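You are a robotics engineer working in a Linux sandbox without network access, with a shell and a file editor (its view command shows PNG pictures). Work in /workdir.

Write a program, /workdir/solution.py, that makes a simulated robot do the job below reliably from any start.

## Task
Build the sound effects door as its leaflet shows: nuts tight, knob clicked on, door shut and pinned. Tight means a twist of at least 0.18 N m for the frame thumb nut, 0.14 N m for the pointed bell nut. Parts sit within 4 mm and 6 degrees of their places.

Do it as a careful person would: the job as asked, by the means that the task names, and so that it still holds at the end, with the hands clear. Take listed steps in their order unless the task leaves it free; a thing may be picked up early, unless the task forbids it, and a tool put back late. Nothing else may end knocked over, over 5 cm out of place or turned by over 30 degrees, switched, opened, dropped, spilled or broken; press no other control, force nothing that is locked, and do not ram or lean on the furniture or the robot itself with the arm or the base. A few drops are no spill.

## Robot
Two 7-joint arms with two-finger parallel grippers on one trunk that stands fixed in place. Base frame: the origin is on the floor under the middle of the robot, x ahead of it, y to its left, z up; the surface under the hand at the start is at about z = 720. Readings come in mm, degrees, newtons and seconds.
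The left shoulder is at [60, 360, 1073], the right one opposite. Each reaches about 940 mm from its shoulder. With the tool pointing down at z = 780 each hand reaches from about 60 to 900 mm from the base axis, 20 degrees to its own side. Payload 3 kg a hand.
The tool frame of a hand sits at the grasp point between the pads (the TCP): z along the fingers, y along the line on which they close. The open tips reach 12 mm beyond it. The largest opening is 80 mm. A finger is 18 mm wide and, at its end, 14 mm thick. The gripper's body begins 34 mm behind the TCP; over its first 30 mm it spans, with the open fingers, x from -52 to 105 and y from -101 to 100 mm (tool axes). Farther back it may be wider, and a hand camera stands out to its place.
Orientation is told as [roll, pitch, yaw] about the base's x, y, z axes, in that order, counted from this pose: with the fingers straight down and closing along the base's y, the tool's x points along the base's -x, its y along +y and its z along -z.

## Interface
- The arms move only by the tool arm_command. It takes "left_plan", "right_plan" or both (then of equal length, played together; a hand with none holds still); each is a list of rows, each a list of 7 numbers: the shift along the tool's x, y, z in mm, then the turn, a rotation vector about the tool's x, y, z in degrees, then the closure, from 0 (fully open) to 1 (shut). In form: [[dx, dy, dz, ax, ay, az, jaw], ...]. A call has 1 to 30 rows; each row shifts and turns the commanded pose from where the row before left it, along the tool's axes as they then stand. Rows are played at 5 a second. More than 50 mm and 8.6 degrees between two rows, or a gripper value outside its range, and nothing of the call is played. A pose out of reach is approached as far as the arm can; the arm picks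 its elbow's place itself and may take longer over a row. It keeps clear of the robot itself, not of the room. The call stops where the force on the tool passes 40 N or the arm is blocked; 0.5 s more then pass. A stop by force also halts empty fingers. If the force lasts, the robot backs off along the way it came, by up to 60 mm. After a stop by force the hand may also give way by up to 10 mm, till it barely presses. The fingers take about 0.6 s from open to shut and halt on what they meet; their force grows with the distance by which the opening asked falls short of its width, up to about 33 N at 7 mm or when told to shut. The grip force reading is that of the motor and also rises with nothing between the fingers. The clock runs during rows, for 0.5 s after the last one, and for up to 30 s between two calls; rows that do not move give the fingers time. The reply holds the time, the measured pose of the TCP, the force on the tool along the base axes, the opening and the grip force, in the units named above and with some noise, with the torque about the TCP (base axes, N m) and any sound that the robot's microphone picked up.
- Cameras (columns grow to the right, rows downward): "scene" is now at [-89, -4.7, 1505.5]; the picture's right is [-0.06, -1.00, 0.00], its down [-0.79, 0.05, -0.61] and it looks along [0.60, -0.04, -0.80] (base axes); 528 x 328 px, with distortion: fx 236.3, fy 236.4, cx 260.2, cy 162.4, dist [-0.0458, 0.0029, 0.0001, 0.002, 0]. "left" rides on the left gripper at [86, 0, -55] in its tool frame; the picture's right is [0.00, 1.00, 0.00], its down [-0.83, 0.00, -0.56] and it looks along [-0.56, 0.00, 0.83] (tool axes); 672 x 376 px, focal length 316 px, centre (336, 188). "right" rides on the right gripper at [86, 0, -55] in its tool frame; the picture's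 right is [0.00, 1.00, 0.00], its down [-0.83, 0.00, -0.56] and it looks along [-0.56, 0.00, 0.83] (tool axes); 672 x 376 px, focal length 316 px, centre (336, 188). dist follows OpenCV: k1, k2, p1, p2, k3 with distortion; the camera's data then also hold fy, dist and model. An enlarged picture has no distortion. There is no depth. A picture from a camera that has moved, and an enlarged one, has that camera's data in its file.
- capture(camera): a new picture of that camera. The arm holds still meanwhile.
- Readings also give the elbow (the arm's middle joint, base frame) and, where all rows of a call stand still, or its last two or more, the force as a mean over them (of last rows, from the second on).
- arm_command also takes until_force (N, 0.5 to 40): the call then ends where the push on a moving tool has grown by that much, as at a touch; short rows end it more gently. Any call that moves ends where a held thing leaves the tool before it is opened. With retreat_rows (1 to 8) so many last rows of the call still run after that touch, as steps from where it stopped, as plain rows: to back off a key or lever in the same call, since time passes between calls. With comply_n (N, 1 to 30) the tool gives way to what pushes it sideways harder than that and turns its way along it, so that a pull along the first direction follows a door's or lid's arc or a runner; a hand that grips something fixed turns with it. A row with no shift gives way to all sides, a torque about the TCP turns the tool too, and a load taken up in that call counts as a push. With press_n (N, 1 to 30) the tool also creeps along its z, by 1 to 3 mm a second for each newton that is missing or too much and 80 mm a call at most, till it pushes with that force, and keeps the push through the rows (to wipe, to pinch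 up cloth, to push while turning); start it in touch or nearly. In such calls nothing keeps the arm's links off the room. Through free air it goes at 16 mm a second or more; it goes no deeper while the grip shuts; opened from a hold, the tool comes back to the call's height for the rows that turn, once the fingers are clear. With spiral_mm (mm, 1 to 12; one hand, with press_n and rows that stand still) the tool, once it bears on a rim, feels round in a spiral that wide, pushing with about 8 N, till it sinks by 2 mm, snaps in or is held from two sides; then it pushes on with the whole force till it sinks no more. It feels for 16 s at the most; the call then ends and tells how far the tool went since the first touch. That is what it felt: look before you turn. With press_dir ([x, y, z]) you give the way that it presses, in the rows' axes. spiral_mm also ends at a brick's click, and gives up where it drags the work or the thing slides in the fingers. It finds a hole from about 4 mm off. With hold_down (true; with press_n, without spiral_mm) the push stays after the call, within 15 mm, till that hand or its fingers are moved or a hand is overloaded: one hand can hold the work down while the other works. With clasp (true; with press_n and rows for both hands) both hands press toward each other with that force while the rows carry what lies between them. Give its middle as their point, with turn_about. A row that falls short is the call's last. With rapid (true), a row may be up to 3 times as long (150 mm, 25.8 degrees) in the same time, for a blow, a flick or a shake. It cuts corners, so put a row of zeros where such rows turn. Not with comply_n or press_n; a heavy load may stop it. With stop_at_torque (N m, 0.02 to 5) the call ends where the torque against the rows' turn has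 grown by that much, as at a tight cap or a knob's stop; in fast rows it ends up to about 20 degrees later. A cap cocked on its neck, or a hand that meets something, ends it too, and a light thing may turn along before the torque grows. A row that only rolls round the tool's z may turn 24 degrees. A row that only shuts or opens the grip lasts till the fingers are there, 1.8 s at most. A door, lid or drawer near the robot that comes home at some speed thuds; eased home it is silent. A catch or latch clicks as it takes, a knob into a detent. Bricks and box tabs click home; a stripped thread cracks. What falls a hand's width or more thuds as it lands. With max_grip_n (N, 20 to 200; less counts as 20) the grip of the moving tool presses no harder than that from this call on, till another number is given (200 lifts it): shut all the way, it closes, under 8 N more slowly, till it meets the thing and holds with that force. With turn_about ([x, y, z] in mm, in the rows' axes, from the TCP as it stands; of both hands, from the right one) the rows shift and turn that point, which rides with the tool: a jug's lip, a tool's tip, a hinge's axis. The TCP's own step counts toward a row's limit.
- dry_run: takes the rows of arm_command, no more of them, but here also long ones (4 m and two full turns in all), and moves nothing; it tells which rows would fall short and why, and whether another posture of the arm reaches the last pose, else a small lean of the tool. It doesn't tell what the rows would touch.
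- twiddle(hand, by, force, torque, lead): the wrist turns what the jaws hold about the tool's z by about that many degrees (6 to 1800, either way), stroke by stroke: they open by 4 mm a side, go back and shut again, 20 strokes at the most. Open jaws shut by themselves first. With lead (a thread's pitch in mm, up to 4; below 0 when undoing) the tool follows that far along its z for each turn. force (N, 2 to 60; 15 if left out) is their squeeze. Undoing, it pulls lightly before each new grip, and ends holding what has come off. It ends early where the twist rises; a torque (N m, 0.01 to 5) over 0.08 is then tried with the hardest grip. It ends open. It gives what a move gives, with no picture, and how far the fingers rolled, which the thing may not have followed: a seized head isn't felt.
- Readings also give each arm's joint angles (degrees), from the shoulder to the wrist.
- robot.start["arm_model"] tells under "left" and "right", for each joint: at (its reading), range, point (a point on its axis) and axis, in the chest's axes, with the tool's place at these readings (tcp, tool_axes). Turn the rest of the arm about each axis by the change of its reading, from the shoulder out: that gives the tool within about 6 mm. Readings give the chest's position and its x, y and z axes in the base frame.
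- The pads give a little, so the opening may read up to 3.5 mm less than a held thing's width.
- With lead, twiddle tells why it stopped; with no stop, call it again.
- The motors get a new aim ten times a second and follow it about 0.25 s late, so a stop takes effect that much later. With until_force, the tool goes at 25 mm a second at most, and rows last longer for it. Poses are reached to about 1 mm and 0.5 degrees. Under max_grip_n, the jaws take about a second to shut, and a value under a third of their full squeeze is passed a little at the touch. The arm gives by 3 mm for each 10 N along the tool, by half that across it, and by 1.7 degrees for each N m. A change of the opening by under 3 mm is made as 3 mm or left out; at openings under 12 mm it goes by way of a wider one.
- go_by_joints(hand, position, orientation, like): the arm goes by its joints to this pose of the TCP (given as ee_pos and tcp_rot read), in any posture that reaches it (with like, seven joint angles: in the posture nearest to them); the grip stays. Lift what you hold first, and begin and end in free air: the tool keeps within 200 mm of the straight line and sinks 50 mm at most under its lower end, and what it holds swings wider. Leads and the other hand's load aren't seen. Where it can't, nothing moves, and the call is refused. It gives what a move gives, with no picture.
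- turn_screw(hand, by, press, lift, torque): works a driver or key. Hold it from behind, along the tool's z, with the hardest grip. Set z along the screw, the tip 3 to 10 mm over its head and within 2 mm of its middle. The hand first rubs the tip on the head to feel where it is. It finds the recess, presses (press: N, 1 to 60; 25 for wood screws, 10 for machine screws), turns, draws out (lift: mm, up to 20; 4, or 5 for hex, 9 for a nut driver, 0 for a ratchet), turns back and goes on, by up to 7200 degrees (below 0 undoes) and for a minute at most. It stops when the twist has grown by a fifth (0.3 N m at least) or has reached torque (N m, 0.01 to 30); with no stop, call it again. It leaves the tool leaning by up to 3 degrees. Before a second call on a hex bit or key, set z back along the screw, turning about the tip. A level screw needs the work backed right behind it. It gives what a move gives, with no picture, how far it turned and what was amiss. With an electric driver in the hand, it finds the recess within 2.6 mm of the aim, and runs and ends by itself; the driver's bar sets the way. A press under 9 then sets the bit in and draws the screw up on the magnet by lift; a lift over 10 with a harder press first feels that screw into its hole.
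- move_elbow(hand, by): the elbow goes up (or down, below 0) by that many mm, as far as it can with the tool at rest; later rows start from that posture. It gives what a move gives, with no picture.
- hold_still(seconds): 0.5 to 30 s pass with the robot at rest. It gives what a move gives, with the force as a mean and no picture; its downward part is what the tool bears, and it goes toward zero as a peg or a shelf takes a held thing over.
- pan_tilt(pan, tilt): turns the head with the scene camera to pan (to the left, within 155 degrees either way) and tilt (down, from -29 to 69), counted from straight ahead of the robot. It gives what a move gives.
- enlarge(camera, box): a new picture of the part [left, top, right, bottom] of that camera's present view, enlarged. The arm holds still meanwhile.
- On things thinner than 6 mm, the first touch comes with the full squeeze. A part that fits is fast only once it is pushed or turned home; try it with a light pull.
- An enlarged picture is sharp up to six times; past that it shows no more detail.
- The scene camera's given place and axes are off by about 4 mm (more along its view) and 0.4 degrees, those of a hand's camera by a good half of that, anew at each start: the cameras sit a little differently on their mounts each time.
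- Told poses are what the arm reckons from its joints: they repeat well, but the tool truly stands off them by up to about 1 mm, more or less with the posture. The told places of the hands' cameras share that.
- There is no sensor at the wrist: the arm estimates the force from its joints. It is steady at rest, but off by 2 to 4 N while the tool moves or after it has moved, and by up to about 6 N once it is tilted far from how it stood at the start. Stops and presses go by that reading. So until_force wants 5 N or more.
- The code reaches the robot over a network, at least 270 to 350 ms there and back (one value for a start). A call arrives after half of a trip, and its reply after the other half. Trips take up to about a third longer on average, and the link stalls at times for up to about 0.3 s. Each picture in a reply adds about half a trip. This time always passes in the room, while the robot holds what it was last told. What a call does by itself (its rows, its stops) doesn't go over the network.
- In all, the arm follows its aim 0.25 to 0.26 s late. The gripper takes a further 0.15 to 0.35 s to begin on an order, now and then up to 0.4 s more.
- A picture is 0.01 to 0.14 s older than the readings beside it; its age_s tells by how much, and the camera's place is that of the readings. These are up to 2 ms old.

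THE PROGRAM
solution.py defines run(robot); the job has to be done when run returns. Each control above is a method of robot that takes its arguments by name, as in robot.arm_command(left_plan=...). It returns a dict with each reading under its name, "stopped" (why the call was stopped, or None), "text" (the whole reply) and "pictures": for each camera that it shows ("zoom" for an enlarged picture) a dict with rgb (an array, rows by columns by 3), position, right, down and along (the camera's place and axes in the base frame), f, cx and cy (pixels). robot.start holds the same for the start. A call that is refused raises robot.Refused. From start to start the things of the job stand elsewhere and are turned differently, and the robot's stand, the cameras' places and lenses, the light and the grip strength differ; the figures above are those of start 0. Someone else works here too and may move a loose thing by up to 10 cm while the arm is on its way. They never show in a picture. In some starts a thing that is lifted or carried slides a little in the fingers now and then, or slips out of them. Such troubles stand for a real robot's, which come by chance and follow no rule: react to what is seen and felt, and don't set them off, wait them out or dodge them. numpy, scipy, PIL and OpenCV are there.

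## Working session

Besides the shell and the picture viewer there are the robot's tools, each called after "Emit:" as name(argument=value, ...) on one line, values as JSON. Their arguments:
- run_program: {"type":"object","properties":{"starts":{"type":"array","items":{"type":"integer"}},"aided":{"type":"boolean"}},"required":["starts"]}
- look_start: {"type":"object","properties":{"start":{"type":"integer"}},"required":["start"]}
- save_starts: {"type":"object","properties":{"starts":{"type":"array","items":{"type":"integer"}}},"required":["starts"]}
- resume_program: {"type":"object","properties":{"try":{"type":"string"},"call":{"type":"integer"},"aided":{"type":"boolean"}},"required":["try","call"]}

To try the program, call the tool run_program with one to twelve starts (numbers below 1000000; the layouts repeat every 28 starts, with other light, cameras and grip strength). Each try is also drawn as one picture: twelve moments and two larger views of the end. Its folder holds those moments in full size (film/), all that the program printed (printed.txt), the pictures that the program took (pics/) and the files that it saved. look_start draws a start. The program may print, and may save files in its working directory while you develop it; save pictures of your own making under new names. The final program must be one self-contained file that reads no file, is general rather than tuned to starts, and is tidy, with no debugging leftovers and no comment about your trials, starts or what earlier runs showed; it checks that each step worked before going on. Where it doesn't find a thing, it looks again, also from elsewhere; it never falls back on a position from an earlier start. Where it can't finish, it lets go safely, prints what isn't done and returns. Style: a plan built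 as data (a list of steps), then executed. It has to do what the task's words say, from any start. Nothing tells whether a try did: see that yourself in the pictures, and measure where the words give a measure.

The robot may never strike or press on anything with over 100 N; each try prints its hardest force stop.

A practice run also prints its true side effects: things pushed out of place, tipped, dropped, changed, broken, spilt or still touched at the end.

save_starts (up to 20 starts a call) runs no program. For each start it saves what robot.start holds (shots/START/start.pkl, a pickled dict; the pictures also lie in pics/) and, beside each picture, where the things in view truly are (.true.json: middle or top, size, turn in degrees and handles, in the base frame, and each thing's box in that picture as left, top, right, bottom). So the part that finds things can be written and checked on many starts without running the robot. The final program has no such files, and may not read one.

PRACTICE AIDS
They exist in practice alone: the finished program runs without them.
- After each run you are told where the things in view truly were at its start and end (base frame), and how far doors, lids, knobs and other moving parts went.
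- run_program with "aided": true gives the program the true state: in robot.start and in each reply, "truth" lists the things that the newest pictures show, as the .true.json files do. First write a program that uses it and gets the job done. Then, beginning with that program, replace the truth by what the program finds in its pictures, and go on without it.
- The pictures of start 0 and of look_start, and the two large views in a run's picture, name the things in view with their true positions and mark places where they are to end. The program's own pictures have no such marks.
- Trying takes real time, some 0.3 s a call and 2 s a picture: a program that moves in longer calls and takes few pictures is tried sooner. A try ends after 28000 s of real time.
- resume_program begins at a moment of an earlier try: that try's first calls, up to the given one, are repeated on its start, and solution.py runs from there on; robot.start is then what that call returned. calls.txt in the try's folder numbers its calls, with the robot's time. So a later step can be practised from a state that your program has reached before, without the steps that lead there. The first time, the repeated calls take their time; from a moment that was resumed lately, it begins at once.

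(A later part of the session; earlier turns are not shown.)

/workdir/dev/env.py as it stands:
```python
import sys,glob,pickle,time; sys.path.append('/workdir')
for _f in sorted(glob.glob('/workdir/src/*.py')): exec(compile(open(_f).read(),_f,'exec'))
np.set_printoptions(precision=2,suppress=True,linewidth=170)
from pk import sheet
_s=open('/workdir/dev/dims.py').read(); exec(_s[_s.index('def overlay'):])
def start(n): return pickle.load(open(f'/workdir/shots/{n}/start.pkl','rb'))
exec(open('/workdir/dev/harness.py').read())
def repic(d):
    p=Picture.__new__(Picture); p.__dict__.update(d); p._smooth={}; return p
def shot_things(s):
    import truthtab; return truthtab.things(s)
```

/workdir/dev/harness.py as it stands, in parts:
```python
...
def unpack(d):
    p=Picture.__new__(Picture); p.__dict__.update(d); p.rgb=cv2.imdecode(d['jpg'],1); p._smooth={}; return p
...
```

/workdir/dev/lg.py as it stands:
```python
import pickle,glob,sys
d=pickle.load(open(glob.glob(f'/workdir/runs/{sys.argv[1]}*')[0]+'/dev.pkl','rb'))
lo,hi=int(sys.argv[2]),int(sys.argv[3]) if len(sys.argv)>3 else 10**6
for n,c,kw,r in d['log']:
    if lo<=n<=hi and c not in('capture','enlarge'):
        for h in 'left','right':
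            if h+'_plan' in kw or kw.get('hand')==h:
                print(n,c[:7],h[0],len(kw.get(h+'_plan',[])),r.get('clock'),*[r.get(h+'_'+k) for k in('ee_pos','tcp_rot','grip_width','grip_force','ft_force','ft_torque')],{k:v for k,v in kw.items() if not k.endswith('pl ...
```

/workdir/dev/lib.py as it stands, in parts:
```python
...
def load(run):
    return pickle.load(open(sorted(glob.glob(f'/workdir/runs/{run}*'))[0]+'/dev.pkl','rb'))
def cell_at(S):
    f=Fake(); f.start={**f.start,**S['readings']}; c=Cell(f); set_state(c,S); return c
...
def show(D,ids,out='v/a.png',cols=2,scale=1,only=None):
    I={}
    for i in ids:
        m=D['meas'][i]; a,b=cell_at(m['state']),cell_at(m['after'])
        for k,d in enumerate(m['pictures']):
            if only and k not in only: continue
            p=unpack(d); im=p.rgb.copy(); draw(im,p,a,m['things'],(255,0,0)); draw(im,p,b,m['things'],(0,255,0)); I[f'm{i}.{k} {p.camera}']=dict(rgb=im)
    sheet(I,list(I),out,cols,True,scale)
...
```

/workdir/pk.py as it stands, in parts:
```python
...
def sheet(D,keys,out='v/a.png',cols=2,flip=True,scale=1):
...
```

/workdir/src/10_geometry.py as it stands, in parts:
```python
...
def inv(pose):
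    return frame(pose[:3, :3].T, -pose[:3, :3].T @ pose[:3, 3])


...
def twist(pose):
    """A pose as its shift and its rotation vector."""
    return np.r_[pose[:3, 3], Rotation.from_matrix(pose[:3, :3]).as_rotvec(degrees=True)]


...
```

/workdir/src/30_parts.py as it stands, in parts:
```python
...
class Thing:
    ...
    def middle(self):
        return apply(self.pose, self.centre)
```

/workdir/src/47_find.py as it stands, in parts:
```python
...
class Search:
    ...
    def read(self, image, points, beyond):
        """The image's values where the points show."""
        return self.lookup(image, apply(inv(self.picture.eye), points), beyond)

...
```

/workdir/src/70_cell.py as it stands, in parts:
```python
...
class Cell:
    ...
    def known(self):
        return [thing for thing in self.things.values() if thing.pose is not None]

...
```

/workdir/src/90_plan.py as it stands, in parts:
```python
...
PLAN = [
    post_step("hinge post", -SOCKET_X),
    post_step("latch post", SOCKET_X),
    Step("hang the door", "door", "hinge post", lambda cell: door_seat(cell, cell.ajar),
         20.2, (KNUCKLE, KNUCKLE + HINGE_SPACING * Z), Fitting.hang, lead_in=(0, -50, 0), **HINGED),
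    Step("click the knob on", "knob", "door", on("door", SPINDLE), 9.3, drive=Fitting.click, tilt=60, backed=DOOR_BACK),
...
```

View /workdir/v/b.png

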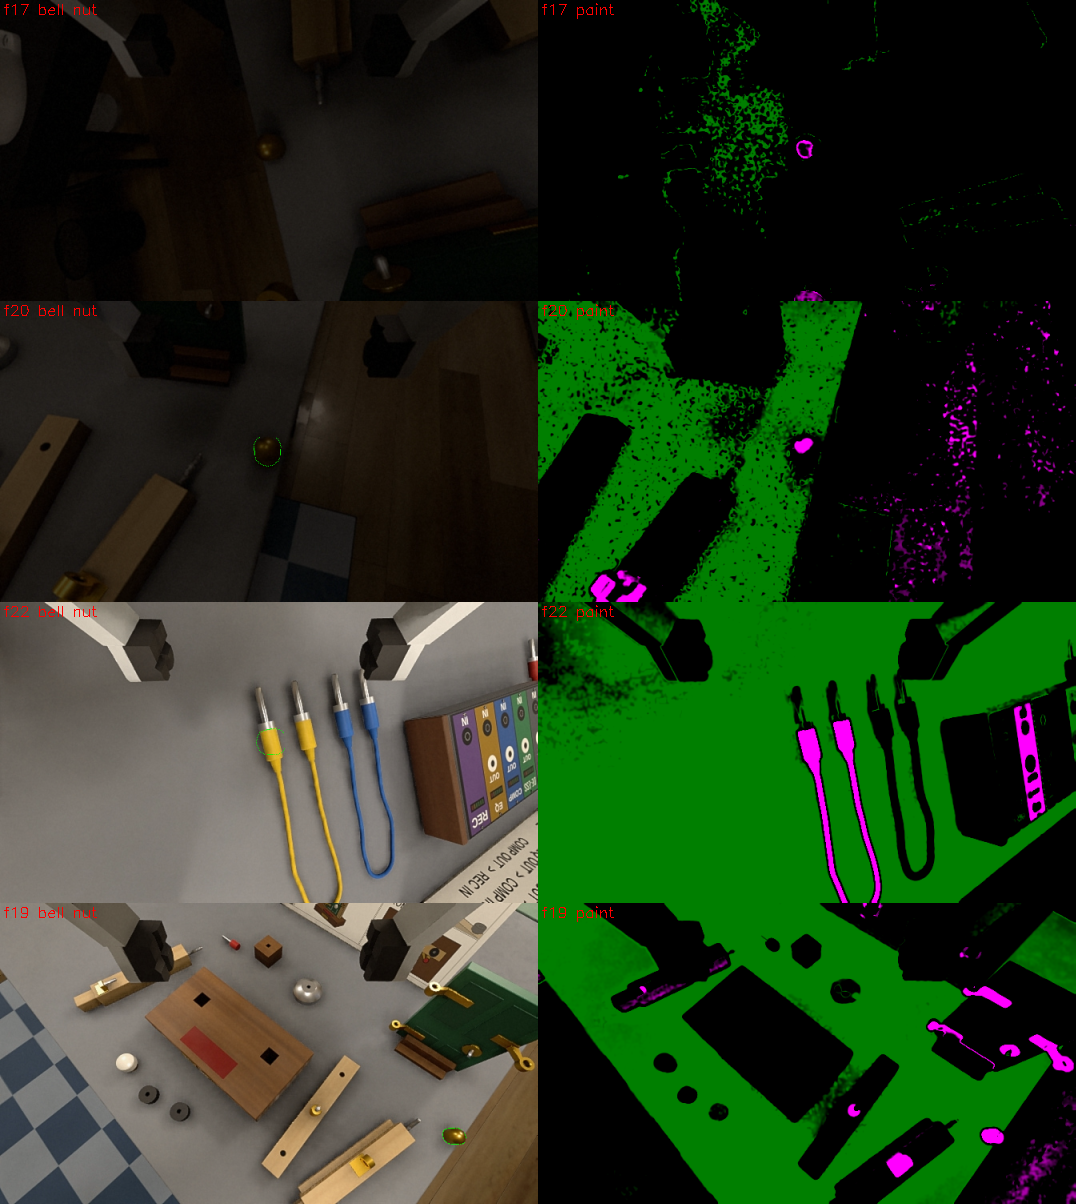

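View /workdir/v/a.png

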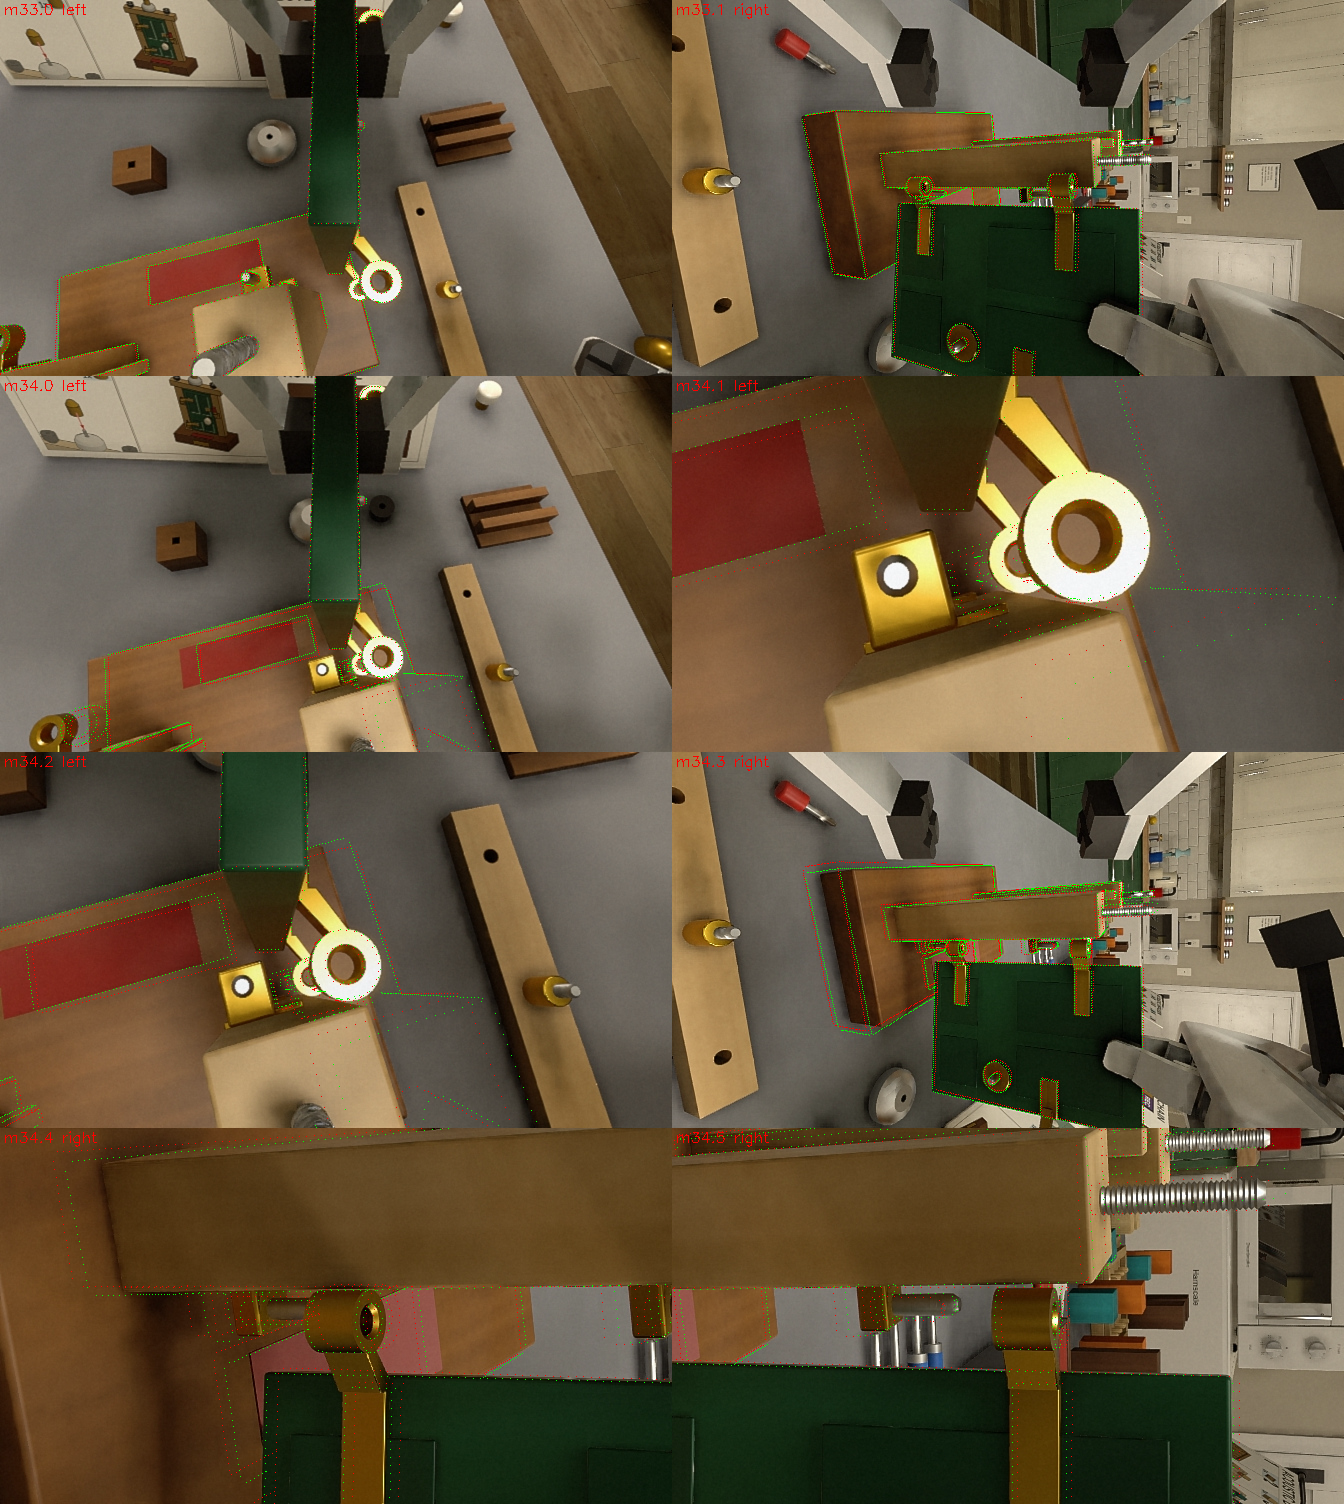

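```bash
cd /workdir; for p in hinge latch door knob pin lintel dome; do echo -n "$p: "; for f in runs/03[0-4]*/log.txt; do awk -v q=$p '/^== fit/{p=$3} /^  height/{if(p==q)printf "%s ",$2}' $f; done; echo; done; echo; grep -h "Trouble" runs/03[1-4]*/log.txt | sed 's/^\[[0-9]*\] Trouble with the step//; s/stopped in row [0-9]*//' | cut -c1-150 | sort | uniq -c | sort -rn | head -60
```

```text
hinge: 0.1 -0.2 0.2 0.3 -0.0 0.4 0.1 -0.0 -0.1 0.4 0.4 0.4 -0.0 0.3 0.3 0.0 0.4 -0.2 0.1 0.3 -0.3 0.2 0.1 0.3 -0.1 0.7 0.1 0.5 0.2 0.1 0.5 0.5 0.1 9.2 0.3 0.3 0.1 0.6 0.6 0.0 9.3 
latch: 0.8 0.2 0.2 -0.1 0.7 0.8 0.0 0.3 -0.0 0.1 0.3 0.1 -0.2 0.3 0.5 0.5 0.1 0.2 0.6 0.1 0.2 0.5 9.5 28.5 0.1 0.4 0.3 0.1 0.4 0.6 0.3 0.4 0.4 0.3 5.5 0.2 27.8 -0.0 0.2 
door: 0.0 0.1 -0.3 0.1 -0.2 0.4 -0.3 0.5 0.3 -0.3 0.1 -0.3 0.5 0.3 -0.2 -0.3 0.2 0.3 -0.3 0.4 -0.1 -0.1 0.4 -0.1 0.4 -0.1 0.8 0.1 -0.3 0.4 -2.0 0.4 0.1 0.1 -0.1 0.1 0.3 0.0 0.4 
knob: 2.8 1.5 1.9 2.0 3.2 1.7 2.6 1.6 2.1 2.1 1.6 1.7 1.6 2.3 2.0 1.1 2.8 2.2 2.2 2.1 6.9 1.9 1.4 1.9 2.2 3.6 1.7 2.7 2.1 2.0 2.1 1.9 2.1 2.3 2.5 2.1 1.7 2.2 
pin: 26.6 20.3 19.5 19.7 19.8 19.4 19.7 19.8 20.0 19.6 19.6 20.4 18.9 20.3 19.5 19.2 19.7 19.6 19.7 19.3 19.7 19.9 19.0 19.6 18.8 20.1 20.4 20.3 20.0 19.3 19.6 19.3 20.2 19.9 19.9 19.1 
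lintel: 0.4 0.1 0.1 0.6 -3.4 -1.5 0.6 0.7 0.5 0.7 0.3 0.4 -0.2 0.4 0.1 0.5 0.5 0.2 -0.3 0.1 -0.0 0.3 0.5 0.2 0.4 0.8 0.3 0.7 -0.1 0.2 0.0 0.9 -0.1 0.8 0.5 
dome: 0.1 0.1 0.3 -0.2 0.2 -0.1 -0.0 0.2 -0.9 0.3 -0.1 -0.1 0.3 -0.2 -0.2 0.3 0.2 -0.1 0.2 0.5 0.2 -0.2 -0.2 0.3 0.4 0.1 -0.4 -0.0 0.2 -0.5 0.2 

      9  'put the dome on': the left arm was stopped:  (left hand): the held thing left the tool; the commanded pose is now the measured one.
      8  'tighten the bell nut': no hand reaches the bell nut.
      8  'tighten a thumb nut on the latch post': the second nut does not get tight.
      8  'shut the door': no hand can shut the door.
      7  'tighten a thumb nut on the latch post': no hand reaches the second nut.
      7  'tighten a thumb nut on the hinge post': the first nut does not get tight.
      6  'tighten the bell nut': the bell nut is not where it should be.
      6  'hang the door': no hand reaches the door.
      3  'tighten the bell nut': the left arm was stopped:  (left hand): the held thing left the tool; the commanded pose is now the measured one.
      3  'tighten a thumb nut on the latch post': the left arm was stopped:  (left hand): the held thing left the tool; the commanded pose is now the measured
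      3  'put the dome on': the right arm was stopped:  (right hand): the force on the tool changed by as much as was asked; the commanded pose now lies on th
      3  'put the dome on': the dome is not where it should be.
      3  'pin the door': the left arm was stopped:  (left hand): the held thing left the tool; the commanded pose is now the measured one.
      2  'tighten the bell nut': the bell nut does not get tight.
      2  'tighten a thumb nut on the hinge post': the left arm was stopped:  (left hand): the held thing left the tool; the commanded pose is now the measured
      2  'tighten a thumb nut on the hinge post': the first nut is not home.
      2  'pin the door': the left arm was stopped:  (left hand): the force on the tool changed by as much as was asked; the commanded pose now lies on the row
      2  'hang the door': the right arm was stopped: right hand out of reach, approached as far as the arm can.
      1 [220] Trouble with finding the kit: the knob is not found.
      1 [107] Trouble with finding the kit: the knob is not found.
      1  'tighten the bell nut': the left hand has not got the bell nut.
      1  'tighten a thumb nut on the latch post': the second nut is not where it was.
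      1  'tighten a thumb nut on the latch post': the second nut is not seen in its place.
      1  'tighten a thumb nut on the latch post': the left hand has not got the second nut.
      1  'tighten a thumb nut on the latch post': the latch post is not where it should be.
      1  'stand the latch post in its socket': the right hand has not got the latch post.
      1  'stand the latch post in its socket': the left arm was stopped:  (left hand): the held thing left the tool; the commanded pose is now the measured on
      1  'stand the hinge post in its socket': the left arm was stopped:  (left hand): the held thing left the tool; the commanded pose is now the measured on
      1  'stand the hinge post in its socket': the hinge post does not go in.
      1  'put the dome on': the left arm was stopped: left hand out of reach, approached as far as the arm can.
      1  'put the dome on': the dome is not where it was.
      1  'put the dome on': the dome is not home.
      1  'pin the door': the right arm was stopped:  (right hand): the held thing left the tool; the commanded pose is now the measured one.
      1  'pin the door': the left arm was stopped:  (left hand): the force on the tool passed its limit at 40 N (the readings are from after the stop); the co
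      1  'lay the lintel on the posts': the lintel is not where it was.
      1  'lay the lintel on the posts': the lintel is not home.
      1  'lay the lintel on the posts': the left arm was stopped:  (left hand): the held thing left the tool; the commanded pose is now the measured one.
      1  'hang the door': the door is not seen in its place.
      1  'hang the door': the dome is not found.
      1  'click the knob on': the left hand has not got the knob.
      1  'click the knob on': the knob is not where it was.
      1  'click the knob on': the knob does not go onto its spindle.
```

```bash
cd /workdir; sed -n 27,49p runs/034_start80/log.txt | cut -c1-200; python3 dev/lg.py 034_start80 100 108 | cut -c1-200; sed -n 94,112p runs/034_start80/log.txt | cut -c1-200
```

```text
  [82] arm_command left F=[2.0, 0.3, 0.7] z=744.3 w=25.2 stopped=stopped in row 9 (left hand): the force on the tool changed by as much as was asked; the commanded pose now li
  [86] m3 l2 knob 1.00 
  fetch pin l65 0.6
  [94] m4 l2 pin 0.87 
  [100] m5 l2 pin* 0.95 
  [106] m6 l2 pin* 0.95 
  [107] arm_command left F=[2.0, 0.3, 1.6] z=750.9 w=12.5 stopped=stopped in row 4 (left hand): the force on the tool changed by as much as was asked; the commanded pose now li
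[107] Trouble with the step 'pin the door': the left arm was stopped: stopped in row 4 (left hand): the force on the tool changed by as much as was asked; the commanded pose now lies on the row's line
== recover 107 call 107 t=292 cpu=94 mem=238
  [110] m7 l2 pin* 0.97 
  [121] m8 s1 plinth 0.92 
  [121] f37 scene dome 0.73/0.00 [590.7 -23.3 729.5] [589.0, -23.0, 729.0] yaw -18.0 tilt 0
  fetch pin l65 0.3
  [124] m9 l2 pin* 0.95 
  [125] arm_command left F=[1.0, 0.5, 2.1] z=750.6 w=12.5 stopped=stopped in row 4 (left hand): the force on the tool changed by as much as was asked; the commanded pose now li
[125] Trouble with the step 'pin the door': the left arm was stopped: stopped in row 4 (left hand): the force on the tool changed by as much as was asked; the commanded pose now lies on the row's line
== recover 125 call 125 t=341 cpu=119 mem=238
  [128] m10 l2 pin* 0.98 
  [139] m11 s1 plinth 0.92 
  [139] f47 scene dome 0.78/0.48 [590.4 -24.1 729.5] [589.0, -24.0, 729.0] yaw -18.0 tilt 0
  fetch pin l65 0.2
  [142] m12 l2 pin* 0.91 [0.2 0.1 1.3 -0.1 1.5 0.1] 
  [144] arm_command left F=[3.3, 0.0, 1.7] z=740.1 w=12.2 stopped=stopped in row 7 (left hand): the force on the tool changed by as much as was asked; the commanded pose now li
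101 arm_com l 30 277.3 [722.2, 51.3, 902.6] [-2.0, -20.3, -46.2] 12.5 29.7 [3.1, 0.0, 0.4] [-0.08, 0.38, -0.28] 
102 arm_com l 29 284.0 [613.4, -8.4, 791.9] [-0.2, 25.3, 89.4] 12.5 30.1 [1.6, 0.7, 0.9] [-0.06, 0.13, -0.22] 
103 go_by_j l 0 285.8 [615.0, -9.7, 792.0] [0.0, 25.0, 90.1] 12.5 29.8 [1.8, 0.1, -0.2] [-0.06, 0.25, -0.27] 
104 go_by_j l 0 287.4 [614.9, -9.6, 792.1] [-0.2, 24.9, 90.0] 12.5 30.2 [1.6, 0.0, 0.3] [-0.06, 0.09, -0.31] 
107 arm_com l 4 291.6 [615.5, -8.9, 750.9] [-0.1, 24.9, 90.1] 12.5 30.0 [2.0, 0.3, 1.6] [-0.13, 0.29, -0.2] {'until_force': 12}
108 arm_com l 5 293.6 [615.6, -8.9, 750.9] [-0.1, 24.9, 90.1] 12.5 29.4 [1.9, 0.4, 1.4] [-0.12, 0.28, -0.2] 
  [294] arm_command left F=[3.5, 3.6, 1.6] z=912.3 w=46.6 stopped=
  [297] m34 l3 latch post 0.94 
  seat error [0.0 -0.0 0.4 -0.1 -0.1 0.1] [547.0, 158.0, 842.0] yaw -135.0 tilt 0
== fit door call 299 t=789 cpu=240 mem=248
  fetch door l0@150 0.2
  [303] m35 l1 door 0.91 [0.7 -2.0 -0.0 -0.0 0.1 0.3] 
  [308] m36 l1 door* 0.92 
  [311] arm_command right F=[1.3, -0.6, 3.4] z=905.1 w=80.0 stopped= right hand out of reach, approached as far as the arm can: row 30 (row 30: the arm would meet the other arm; short by 6.0 mm and 0.
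[311] Trouble with the step 'hang the door': the right arm was stopped: right hand out of reach, approached as far as the arm can.
== recover 311 call 311 t=837 cpu=245 mem=248
  [313] m37 l1 door* 0.94 
  [326] m38 s1 plinth 0.92 
  fetch door l0@150 0.1
  [329] arm_command right F=[2.2, -0.8, 0.2] z=881.4 w=80.0 stopped= right hand out of reach, approached as far as the arm can: row 18 (row 18: the arm would meet the robot's body; short by 10.0 mm an
[329] Trouble with the step 'hang the door': the right arm was stopped: right hand out of reach, approached as far as the arm can.
== recover 329 call 329 t=887 cpu=258 mem=272
  [331] m39 l1 door* 0.92 
  [344] m40 s1 plinth 0.90 
  fetch door l0@150 0.1
```

```bash
cd /workdir; awk '/== fit knob/{p=1} p' runs/034_start76/log.txt | grep -v "twiddle\|\] f[0-9]" | cut -c1-190 | head -150
```

```text
== fit knob call 474 t=1027 cpu=191 mem=264
  fetch knob l45 1.7
  [479] m21 l2 knob 0.00 UNSEEN
[479] Trouble with the step 'click the knob on': the knob is not where it was.
== recover 479 call 479 t=1045 cpu=196 mem=264
  [490] m22 s1 plinth 0.97 
  [507] x0 EXAMINE knob 0.68 free [705.3 228.5 732.9] up [ 0.95  0.29 -0.1 ] | rival 0.47 rest [708.7 227.8 737.4] up [ 0. -0.  1.] | true [709.0, 230.0, 734.0] yaw -66.0 tilt 96 11s
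  [513] x1 EXAMINE knob 0.25 rest [815.7 236.2 733.3] up [0.93 0.   0.38] | rival 0.21 rest [818.3 243.8 734.3] up [1. 0. 0.] | true [709.0, 230.0, 734.0] yaw -66.0 tilt 96 14s
  [521] x2 EXAMINE knob 0.26 rest [413.1 12.3 733.4] up [ 0.93 -0.    0.38] | rival 0.25 rest [419.7 7.7 735.1] up [-0. -0.  1.] | true [709.0, 230.0, 734.0] yaw -66.0 tilt 96 16s
  [521] x3 EXAMINE knob | rival | true [709.0, 230.0, 734.0] yaw -66.0 tilt 96 0s
  [521] x4 EXAMINE knob | rival | true [709.0, 230.0, 734.0] yaw -66.0 tilt 96 0s
  fetch knob l45 3.9
  [537] m23 l2 knob 0.94 
  [543] m24 l2 knob* 0.87 [0.1 0.1 -1.6 -0.5 1.5 0.4] 
  [550] m25 l4 knob* 0.79 
  [557] m26 l4 knob* 0.81 
  [561] arm_command left F=[0.8, -5.0, 3.7] z=827.4 w=25.2 stopped=
  height 2.5
  [569] arm_command left F=[-11.6, 8.0, 5.3] z=828.3 w=25.2 stopped= heard: snap
  [573] arm_command left F=[0.9, -5.2, 2.2] z=868.9 w=36.0 stopped=
  [577] m27 l4 knob 0.83 [-0.4 -0.5 1.9 -0.1 0.5 -0.1] 
  seat error [0.5 0.6 0.8 -0.3 0.4 50.1] [603.0, -16.0, 820.0] yaw -132.0 tilt 90
== shut door call 578 t=1312 cpu=366 mem=313
== fit pin call 578 t=1312 cpu=366 mem=313
  fetch pin r65 0.9
  [587] m28 r2 pin 0.96 
  [593] m29 r2 pin* 0.99 [-0.7 0.1 -1.0 0.0 1.1 0.1] 
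  [599] m30 r4 pin* 0.93 [1.1 -0.0 -0.3 0.1 -2.0 0.2] 
  [600] arm_command right F=[-3.2, 4.2, 0.5] z=927.9 w=12.8 stopped=
  [609] m31 r6 pin* 0.91 
  [611] arm_command right F=[-2.4, 3.9, 2.2] z=893.4 w=12.8 stopped=
  height 20.2
  [613] arm_command right F=[-4.1, 3.3, 4.3] z=882.2 w=12.8 stopped=
  [619] m32 r4 pin 0.94 
  seat error [-0.4 -0.0 0.2 -0.4 0.7 -90.0] [580.0, -44.0, 858.0] yaw 49.0 tilt 1
== fit lintel call 620 t=1412 cpu=375 mem=313
  fetch lintel r0 0.8
  [623] m33 r1 lintel 0.99 
  [628] m34 r1 lintel* 0.99 
  [632] m35 r2 lintel* 0.86 [-0.3 -0.1 0.6 1.1 3.4 0.2] 
  [644] m36 r8 lintel* 0.91 
  [646] arm_command right F=[-2.1, -1.8, 9.4] z=940.2 w=27.6 stopped=
  height 0.9
  [654] m37 r6 lintel 0.95 
  seat error [-0.2 -0.3 0.1 0.2 0.1 0.1] [644.0, -13.0, 952.0] yaw -132.0 tilt 0
== fit first nut call 655 t=1486 cpu=389 mem=313
  fetch first nut l0 0.6
  [660] m38 l2 first nut 0.98 
  [666] m39 l2 first nut* 0.89 
  [673] m40 l4 first nut* 0.91 | latch post 0.00 [1.0 -0.4 0.3 -0.2 -0.2 0.2] | knob 0.00 [1.0 0.3 -1.1 0.9 0.1 0.2] | pin 0.00 [-0.7 -1.0 1.2 -2.3 0.4 0.2] 
  [680] m41 l4 first nut* 0.94 | latch post 0.00 | knob 0.00 | pin 0.00 
  [682] arm_command left F=[0.0, -3.3, 7.7] z=965.0 w=24.0 stopped=
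  height 5.8
  [700] m42 l3 first nut 0.94 [2.2 -0.0 -0.4 0.5 0.7 1.4] | pin 0.60 [0.7 -1.1 1.3 1.4 -0.3 0.0] 
  seat error [-0.1 -0.2 -0.1 0.5 -0.4 -180.0] [692.0, 39.0, 950.0] yaw 170.0 tilt 0 [544.0, 97.0, 727.0] yaw 169.0 tilt 0
== fit second nut call 700 t=1732 cpu=396 mem=313
  fetch second nut l0 0.8
  [703] m43 l2 second nut 0.90 
  [709] m44 l2 second nut* 0.87 [-0.3 0.1 -1.4 -0.0 0.2 0.0] 
  [710] arm_command left F=[1.1, -0.9, -0.8] z=884.0 w=0.0 stopped=stopped in row 7 (left hand): the held thing left the tool; the commanded pose is now the measured one heard: thud
[710] Trouble with the step 'tighten a thumb nut on the latch post': the left arm was stopped: stopped in row 7 (left hand): the held thing left the tool; the commanded pose is now the measu
== recover 710 call 710 t=1758 cpu=399 mem=313
  [722] m45 s1 plinth 0.98 
  [740] x5 EXAMINE second nut 0.87 rest [551.4 22.9 727.2] up [-0. -0. -1.] | rival 0.80 rest [550.2 24.8 726.0] up [0. 0. 1.] | true [692.0, 39.0, 950.0] yaw 170.0 tilt 0 [551.0, 23.0, 727.
  fetch second nut l158@-2>r0 2.9
  [745] m46 l2 second nut 0.90 
  [751] m47 l2 second nut* 0.91 
  [755] m48 l2 second nut* 0.86 
  [759] m49 r2 second nut* 0.97 
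  [764] arm_command left F=[2.0, -5.6, 4.1] z=879.4 w=35.2 stopped=
  [768] m50 r2 second nut* 0.81 [-0.3 0.1 -0.2 0.1 1.7 -0.0] 
  [774] m51 r4 second nut* 0.93 
  [780] m52 r4 second nut* 0.90 
  [782] arm_command right F=[1.1, 1.0, 0.4] z=965.7 w=24.0 stopped=stopped in row 7 (right hand): the force on the tool changed by as much as was asked; the commanded pose now l
  height 6.6
  [799] m53 r3 second nut 0.85 [1.9 0.1 0.1 -0.1 0.2 1.1] | knob 0.67 
  seat error [-0.0 -0.3 -0.2 -0.7 0.4 -180.0] [692.0, 39.0, 950.0] yaw 170.0 tilt 0 [599.0, -65.0, 950.0] yaw -1.0 tilt 0
== fit dome call 799 t=2103 cpu=431 mem=313
  fetch dome l0 0.2
  [805] m54 l2 dome 0.90 
  [811] m55 l2 dome* 0.84 
  [817] m56 l4 dome* 0.96 | knob 0.62 [1.0 -0.1 1.6 0.5 -2.0 0.1] 
  [823] m57 l4 dome* 0.88 
  [825] arm_command left F=[-1.8, -3.9, 6.2] z=962.3 w=48.8 stopped=
  height 0.2
  [831] m58 l4 dome 0.97 [-2.3 -4.4 -0.1 0.2 0.4 -0.3] 
[831] Trouble with the step 'put the dome on': the dome is not home.
== recover 831 call 831 t=2169 cpu=438 mem=313
  [843] m59 s1 plinth 0.98 
  fetch dome r0 0.2
  [847] m60 r2 dome 0.94 
  [851] arm_command right F=[12.1, -10.2, -14.6] z=963.3 w=53.2 stopped=stopped in row 2 (right hand): the force on the tool changed by as much as was asked; the commanded pose now l
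[851] Trouble with the step 'put the dome on': the right arm was stopped: stopped in row 2 (right hand): the force on the tool changed by as much as was asked; the commanded pose now lies on
== recover 851 call 851 t=2211 cpu=441 mem=313
  [854] m61 r2 dome* 0.60 [5.0 -0.5 -10.1 -1.6 -15.0 0.0] 
  [865] m62 s1 plinth 0.99 [2.4 5.7 -0.0 0.0 0.0 0.5] | latch post 0.64 [2.4 6.3 -0.3 1.7 0.7 0.8] | door 0.82 [2.3 5.4 1.1 -0.1 -0.7 0.1] | second nut 0.53 [-4.8 -0.6 -0.7 -3.2 -2.1 0.8] 
  fetch dome r0 0.1
  [873] m63 r4 dome* 0.46 UNSEEN
[873] Trouble with the step 'put the dome on': the dome is not where it should be.
== recover 873 call 873 t=2247 cpu=464 mem=313
  [878] m64 r2 dome* 0.64 
  [879] arm_command right F=[0.1, -0.2, 2.3] z=735.2 w=48.4 stopped=stopped in row 4 (right hand): the force on the tool changed by as much as was asked; the commanded pose now l
[879] Trouble with the step 'put the dome on': the right arm was stopped: stopped in row 4 (right hand): the force on the tool changed by as much as was asked; the commanded pose now lies on
== recover 879 call 879 t=2276 cpu=465 mem=313
  [882] m65 r2 dome* 0.70 [0.1 0.1 0.5 -0.8 1.9 -0.2] 
  [893] m66 s1 plinth 0.99 | latch post 0.68 | second nut 0.51 
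  fetch dome r0 0.1
  [899] m67 r4 dome* 0.35 UNSEEN
[899] Trouble with the step 'put the dome on': the dome is not where it should be.
== recover 899 call 899 t=2302 cpu=479 mem=314
  [902] m68 r2 dome* 0.74 
  [914] m69 s1 plinth 0.98 | second nut 0.54 
  fetch dome r0 0.1
  [920] m70 r4 dome* 0.39 UNSEEN
[920] Trouble with the step 'put the dome on': the dome is not where it should be.
== recover 920 call 920 t=2345 cpu=495 mem=315
  [925] m71 r2 dome* 0.75 [-0.4 -0.2 2.1 -8.5 21.1 -1.4] 
  [926] arm_command right F=[-1.4, 1.0, 4.2] z=740.2 w=48.4 stopped=stopped in row 4 (right hand): the force on the tool changed by as much as was asked; the commanded pose now l
[926] Trouble with the step 'put the dome on': the right arm was stopped: stopped in row 4 (right hand): the force on the tool changed by as much as was asked; the commanded pose now lies on
== recover 926 call 926 t=2376 cpu=497 mem=315
  [929] m72 r2 dome* 0.74 [-0.1 0.4 -0.0 -1.2 0.2 0.2] 
  [941] m73 s1 plinth 0.98 | latch post 0.66 | second nut 0.53 
  fetch dome r0 0.1
  [947] m74 r4 dome* 0.79 
  [953] m75 r4 dome* 0.90 | latch post 0.65 
  [955] arm_command right F=[-3.2, 1.9, 5.5] z=954.1 w=48.4 stopped=
  height -0.5
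  [961] m76 r4 dome 0.94 [-2.4 1.8 -1.0 -0.6 -0.6 0.0] 
  seat error [0.2 0.2 -0.2 0.1 0.2 -180.0] [646.0, -19.0, 957.0] yaw 63.0 tilt 0
== fit bell nut call 962 t=2446 cpu=518 mem=315
  fetch bell nut l0 0.8
  [967] m77 l2 bell nut 0.95 [0.1 0.1 0.4 -0.0 0.0 2.6] 
  [968] arm_command left F=[-2.3, -3.5, 2.9] z=759.2 w=30.8 stopped=
  [973] m78 l2 bell nut* 0.87 
  [979] m79 l4 bell nut* 0.89 
  [985] m80 l4 bell nut* 0.91 
  [987] arm_command left F=[-0.2, -3.2, -0.1] z=987.6 w=20.8 stopped=stopped in row 7 (left hand): the force on the tool changed by as much as was asked; the commanded pose now li
  height 5.9
  [1008] m81 l3 bell nut 0.87 | latch post 0.65 [-0.2 -0.4 -0.2 -0.1 0.2 -2.3] 
  seat error [0.0 -0.1 -0.4 -0.2 0.3 90.0] [646.0, -18.0, 978.0] yaw 62.0 tilt 0
[1009] The door is built, shut and pinned.
== end call 1009 t=2864 cpu=525 mem=315
```

```bash
cd /workdir; python3 - <<'E'
exec(open('/workdir/dev/lib.py').read())
D=load('034_start76'); show(D,[57,58],'v/a.png',2,1)
for i in (57,58):
    m=D['meas'][i]; c=cell_at(m['after']); st=PLAN[9]; print(m['things'],m['shares'].round(2),twist(inv(st.seat(c))@c['dome'].pose).round(1))
for n,cn,kw,r in D['log']:
    if 822<=n<=848 and r.get('truth'): print(n,[(t['name'][:9],t['centre'],t.get('tilt')) for t in r['truth'] if t['name'] in('bell dome','lintel')])
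E
ls runs/034_start68 runs/034_start68/film
```

```text
['dome', 'plinth', 'hinge post', 'latch post', 'door', 'lintel', 'knob', 'pin', 'first nut', 'second nut'] [0.88 0.98 0.87 0.72 0.9  0.91 0.81 0.93 0.94 0.9 ] [ -0.4  -0.2  39.1   0.    0.4 179.8]
['dome', 'plinth', 'hinge post', 'latch post', 'door', 'lintel', 'knob', 'pin', 'first nut', 'second nut'] [0.97 0.99 0.82 0.72 0.91 0.87 0.85 0.98 0.92 0.95] [  1.8   2.4  -0.5  -0.7  -0.6 180. ]
822 [('lintel', [645.0, -12.0, 951.0], 0), ('bell dome', [645.0, -12.0, 996.0], 0)]
823 [('lintel', [645.0, -12.0, 951.0], 0), ('bell dome', [645.0, -12.0, 996.0], 0)]
824 [('lintel', [645.0, -12.0, 951.0], 0), ('bell dome', [645.0, -13.0, 990.0], 0)]
825 [('lintel', [645.0, -12.0, 951.0], 0), ('bell dome', [645.0, -13.0, 957.0], 1)]
826 [('lintel', [647.0, -14.0, 952.0], 0), ('bell dome', [647.0, -17.0, 957.0], 0)]
827 [('lintel', [647.0, -14.0, 952.0], 0), ('bell dome', [647.0, -17.0, 957.0], 0)]
828 [('lintel', [647.0, -14.0, 952.0], 0), ('bell dome', [647.0, -17.0, 957.0], 0)]
829 [('lintel', [647.0, -14.0, 952.0], 0), ('bell dome', [647.0, -17.0, 957.0], 0)]
830 [('lintel', [647.0, -14.0, 952.0], 0), ('bell dome', [647.0, -17.0, 957.0], 0)]
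831 [('lintel', [647.0, -14.0, 952.0], 0), ('bell dome', [647.0, -17.0, 957.0], 0)]
832 [('lintel', [647.0, -14.0, 952.0], 0), ('bell dome', [647.0, -17.0, 957.0], 0)]
833 [('lintel', [647.0, -14.0, 952.0], 0), ('bell dome', [647.0, -17.0, 957.0], 0)]
834 [('lintel', [647.0, -14.0, 952.0], 0), ('bell dome', [647.0, -17.0, 957.0], 0)]
835 [('lintel', [647.0, -14.0, 952.0], 0), ('bell dome', [647.0, -17.0, 957.0], 0)]
836 [('lintel', [647.0, -14.0, 952.0], 0), ('bell dome', [647.0, -17.0, 957.0], 0)]
837 [('lintel', [647.0, -14.0, 952.0], 0), ('bell dome', [647.0, -17.0, 957.0], 0)]
838 [('lintel', [647.0, -14.0, 952.0], 0), ('bell dome', [647.0, -17.0, 957.0], 0)]
839 [('lintel', [647.0, -14.0, 952.0], 0), ('bell dome', [647.0, -17.0, 957.0], 0)]
840 [('lintel', [647.0, -14.0, 952.0], 0), ('bell dome', [647.0, -17.0, 957.0], 0)]
841 [('lintel', [647.0, -14.0, 952.0], 0), ('bell dome', [647.0, -17.0, 957.0], 0)]
842 [('lintel', [647.0, -14.0, 952.0], 0), ('bell dome', [647.0, -17.0, 957.0], 0)]
843 [('lintel', [647.0, -14.0, 952.0], 0), ('bell dome', [647.0, -17.0, 957.0], 0)]
844 [('lintel', [647.0, -14.0, 952.0], 0), ('bell dome', [647.0, -17.0, 957.0], 0)]
845 [('lintel', [647.0, -14.0, 952.0], 0), ('bell dome', [647.0, -17.0, 957.0], 0)]
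846 [('lintel', [647.0, -14.0, 952.0], 0), ('bell dome', [647.0, -17.0, 957.0], 0)]
847 [('lintel', [647.0, -14.0, 952.0], 0), ('bell dome', [647.0, -17.0, 957.0], 0)]
848 [('lintel', [647.0, -14.0, 952.0], 0), ('bell dome', [647.0, -17.0, 957.0], 0)]
runs/034_start68:
calls.txt
dev.pkl
film
film.png
log.txt
pics
printed.txt
solution.py

runs/034_start68/film:
00_0s.png
01_63s.png
02_91s.png
03_140s.png
04_208s.png
05_327s.png
06_410s.png
07_605s.png
08_817s.png
09_1123s.png
10_1350s.png
11_1547s.png
```

View /workdir/v/a.png

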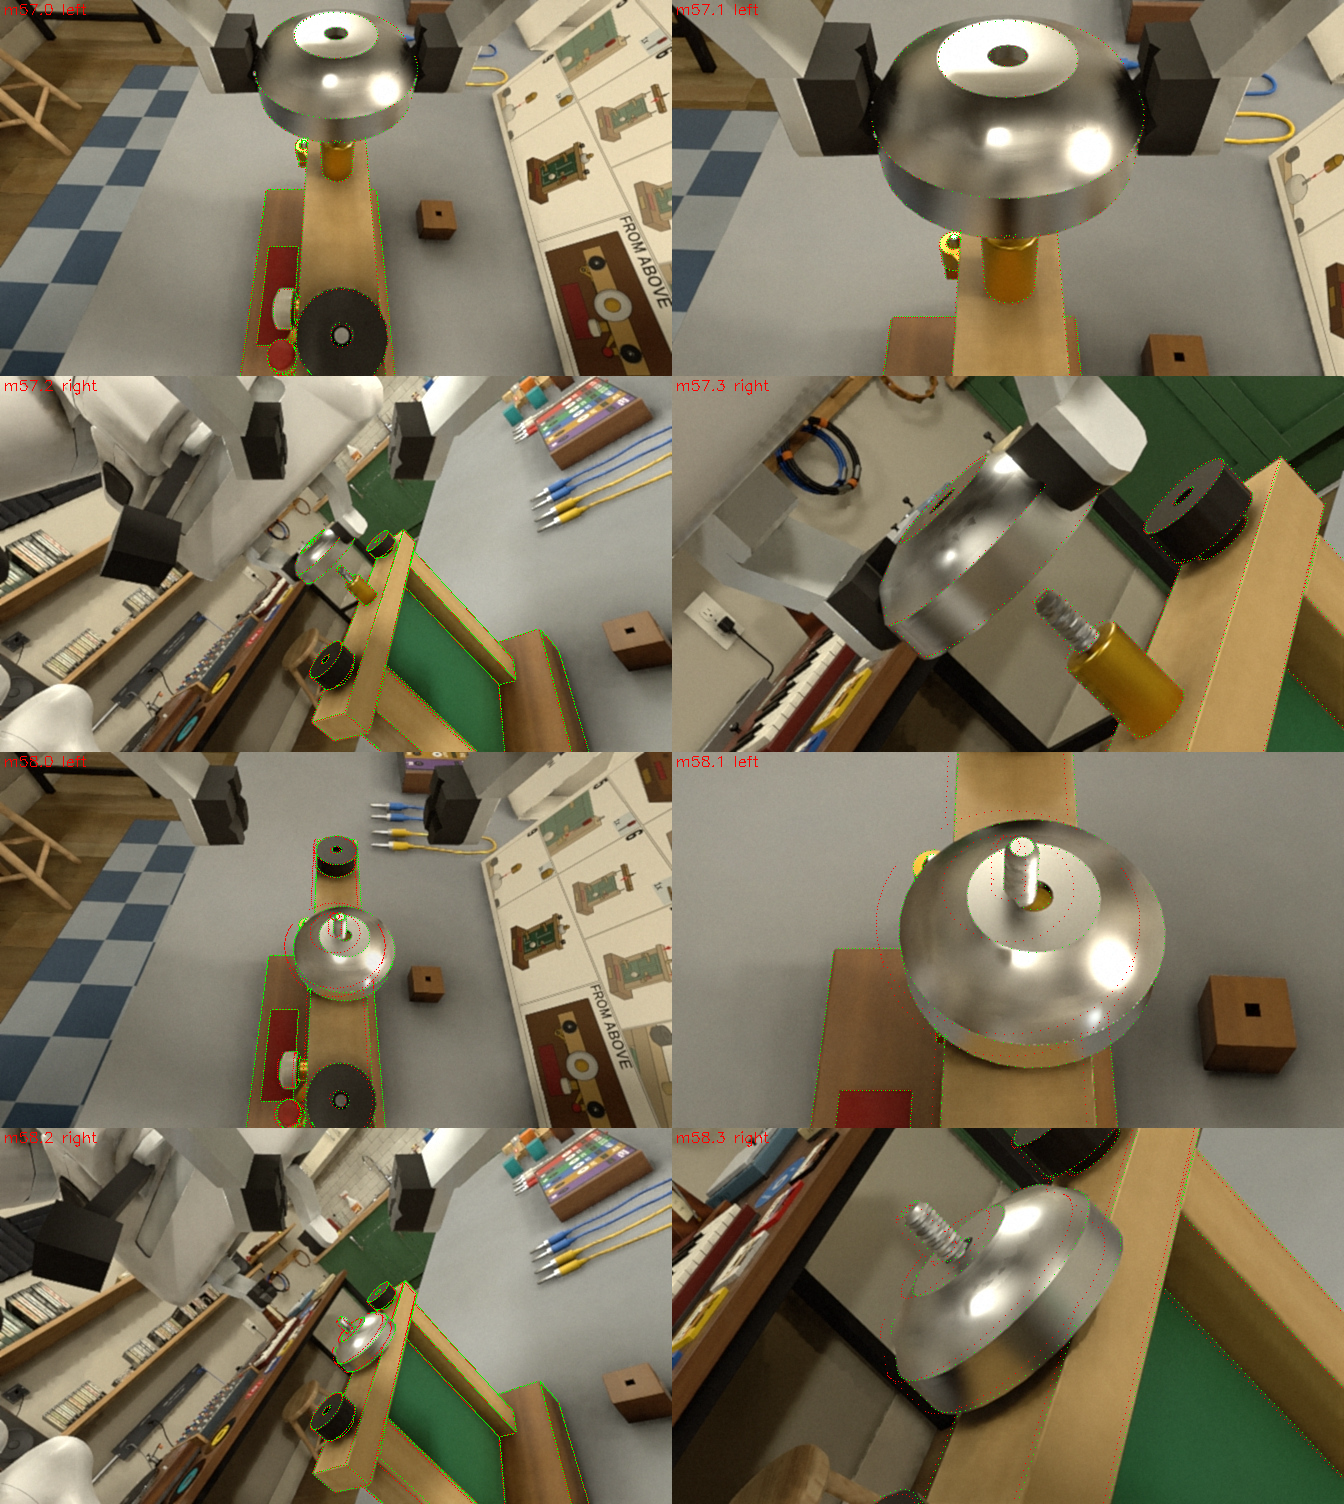

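```bash
cd /workdir; python3 - <<'E'
import glob,cv2,numpy as np,re
for d in sorted(glob.glob('runs/03[34]*')):
    out=[]
    for cam in('left','right','zoom'):
        fs=sorted(glob.glob(f'{d}/pics/*_{cam}.png')); m=[np.percentile(cv2.imread(f)[::8,::8].mean(axis=2),(50,95)) for f in fs[:25]]
        if m: m=np.array(m); out.append(f'{cam} med {np.percentile(m[:,0],(0,50,100)).round()} p95 {np.percentile(m[:,1],(0,50,100)).round()}')
    print(d[5:],*out[:2])
E
for p in dome lintel pin knob; do echo -n "$p: "; for f in runs/03[0-4]*/log.txt; do awk -v q=$p '/^== fit/{p=$3} /seat error/{if(p==q){gsub(/[\[\]]/,""); printf "%.1f ",sqrt($3*$3+$4*$4+$5*$5)}}' $f; done; echo; done
```

```text
033_start84 left med [ 95. 116. 176.] p95 [148. 182. 254.] right med [ 54. 111. 135.] p95 [136. 186. 253.]
033_start86 left med [ 76. 108. 133.] p95 [140. 169. 247.] right med [ 45.  97. 115.] p95 [137. 167. 230.]
033_start87 left med [ 78. 125. 160.] p95 [137. 178. 255.] right med [ 51.  90. 109.] p95 [105. 164. 234.]
033_start88 left med [ 91. 116. 167.] p95 [145. 169. 241.] right med [ 49. 101. 120.] p95 [137. 177. 236.]
033_start89 left med [ 85. 111. 161.] p95 [131. 177. 229.] right med [ 57. 110. 136.] p95 [138. 202. 243.]
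033_start91 left med [ 71.  99. 114.] p95 [124. 152. 189.] right med [ 54. 116. 140.] p95 [136. 198. 253.]
033_start93 left med [ 85. 111. 144.] p95 [152. 198. 253.] right med [ 67. 111. 144.] p95 [152. 187. 242.]
033_start94 left med [ 94. 119. 152.] p95 [149. 196. 246.] right med [ 80. 116. 155.] p95 [130. 174. 254.]
033_start95 left med [ 10. 105. 136.] p95 [152. 173. 243.] right med [ 54. 100. 112.] p95 [119. 180. 247.]
033_start97 left med [ 59. 101. 147.] p95 [121. 154. 240.] right med [ 81.  98. 123.] p95 [123. 174. 242.]
034_start117 left med [ 65. 107. 157.] p95 [117. 168. 247.] right med [ 71. 111. 136.] p95 [135. 192. 228.]
034_start121 left med [ 68.  97. 131.] p95 [111. 147. 236.] right med [ 6. 20. 25.] p95 [27. 40. 50.]
034_start123 left med [ 57.  92. 113.] p95 [126. 141. 252.] right med [ 67.  93. 124.] p95 [116. 159. 222.]
034_start57 left med [ 72.  95. 144.] p95 [102. 143. 211.] right med [ 74.  94. 138.] p95 [125. 161. 189.]
034_start68 left med [ 28. 109. 131.] p95 [147. 169. 241.] right med [ 83. 106. 134.] p95 [142. 188. 229.]
034_start70 left med [ 97. 124. 146.] p95 [156. 193. 243.] right med [ 83. 161. 188.] p95 [181. 235. 255.]
034_start73 left med [ 63.  93. 114.] p95 [110. 143. 195.] right med [ 51.  89. 132.] p95 [110. 162. 238.]
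034_start74 left med [ 71. 102. 136.] p95 [130. 157. 228.] right med [ 46.  91. 115.] p95 [118. 162. 193.]
034_start76 left med [102. 126. 149.] p95 [148. 173. 238.] right med [110. 134. 176.] p95 [166. 208. 245.]
034_start78 left med [ 89. 129. 152.] p95 [142. 189. 242.] right med [ 79. 115. 144.] p95 [136. 182. 237.]
034_start79 left med [ 78. 111. 137.] p95 [144. 165. 210.] right med [ 35. 103. 129.] p95 [131. 188. 226.]
034_start80 left med [ 83. 126. 158.] p95 [145. 192. 235.] right med [ 49. 102. 123.] p95 [136. 178. 247.]
dome: 0.4 0.7 0.6 0.7 0.7 0.7 0.6 0.3 0.4 0.9 0.8 0.4 0.5 0.6 0.1 0.6 0.2 0.5 0.6 0.8 0.7 0.5 0.6 0.5 0.4 0.8 0.9 0.9 0.3 0.5 
lintel: 0.8 0.2 0.7 1.0 1.3 1.0 0.7 0.2 0.2 0.4 0.5 0.5 0.2 0.4 1.5 0.5 0.4 0.2 0.2 1.0 0.3 0.5 0.5 0.5 0.4 0.4 0.4 0.5 0.8 0.2 0.4 0.6 0.1 0.6 
pin: 0.2 0.3 0.6 0.4 1.0 1.2 0.6 0.7 0.2 0.3 0.4 0.4 1.3 0.5 0.4 0.9 0.7 1.0 0.3 0.6 0.4 0.4 0.7 0.8 0.4 0.6 0.7 0.1 0.3 0.4 0.5 0.4 1.0 1.1 0.1 
knob: 0.7 0.4 0.5 0.4 1.1 0.7 0.5 1.4 0.5 0.5 0.3 0.5 0.5 0.5 0.2 0.9 0.6 0.6 0.5 1.3 0.5 0.5 0.3 0.9 1.1 0.5 0.0 0.7 0.7 0.8 0.6 0.5 0.3 1.1 0.8 0.6 0.4 
```

```bash
cd /workdir; python3 - <<'E'
exec(open('/workdir/dev/lib.py').read())
D=load('034_start68'); c=cell_at(D['states']['end']); 
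for t in c.known(): print(t.name,t.middle().round())
x=D['exams'][3]; I={}
for k,d in enumerate(x['pictures']): I[str(k)]=dict(rgb=unpack(d).rgb)
I['ov']=dict(rgb=cv2.resize(unpack(D['meas'][-1]['pictures'][0]).rgb[100:700,250:1322],(672,376)))
sheet(I,list(I),'v/a.png',2,True,1)
E
```

```text
plinth [738.  28. 741.]
hinge post [797.  66. 834.]
latch post [700. -29. 838.]
door [744.  25. 842.]
lintel [750.  16. 939.]
bell nut [658. 113. 731.]
dome [515.  75. 730.]
knob [704.  20. 822.]
pin [682.  -9. 866.]
door rest [ 698. -217.  729.]
pin block [895.  10. 735.]
leaflet [1023. -188.  846.]
first nut [800.  64. 951.]
second nut [842. 109. 726.]
```

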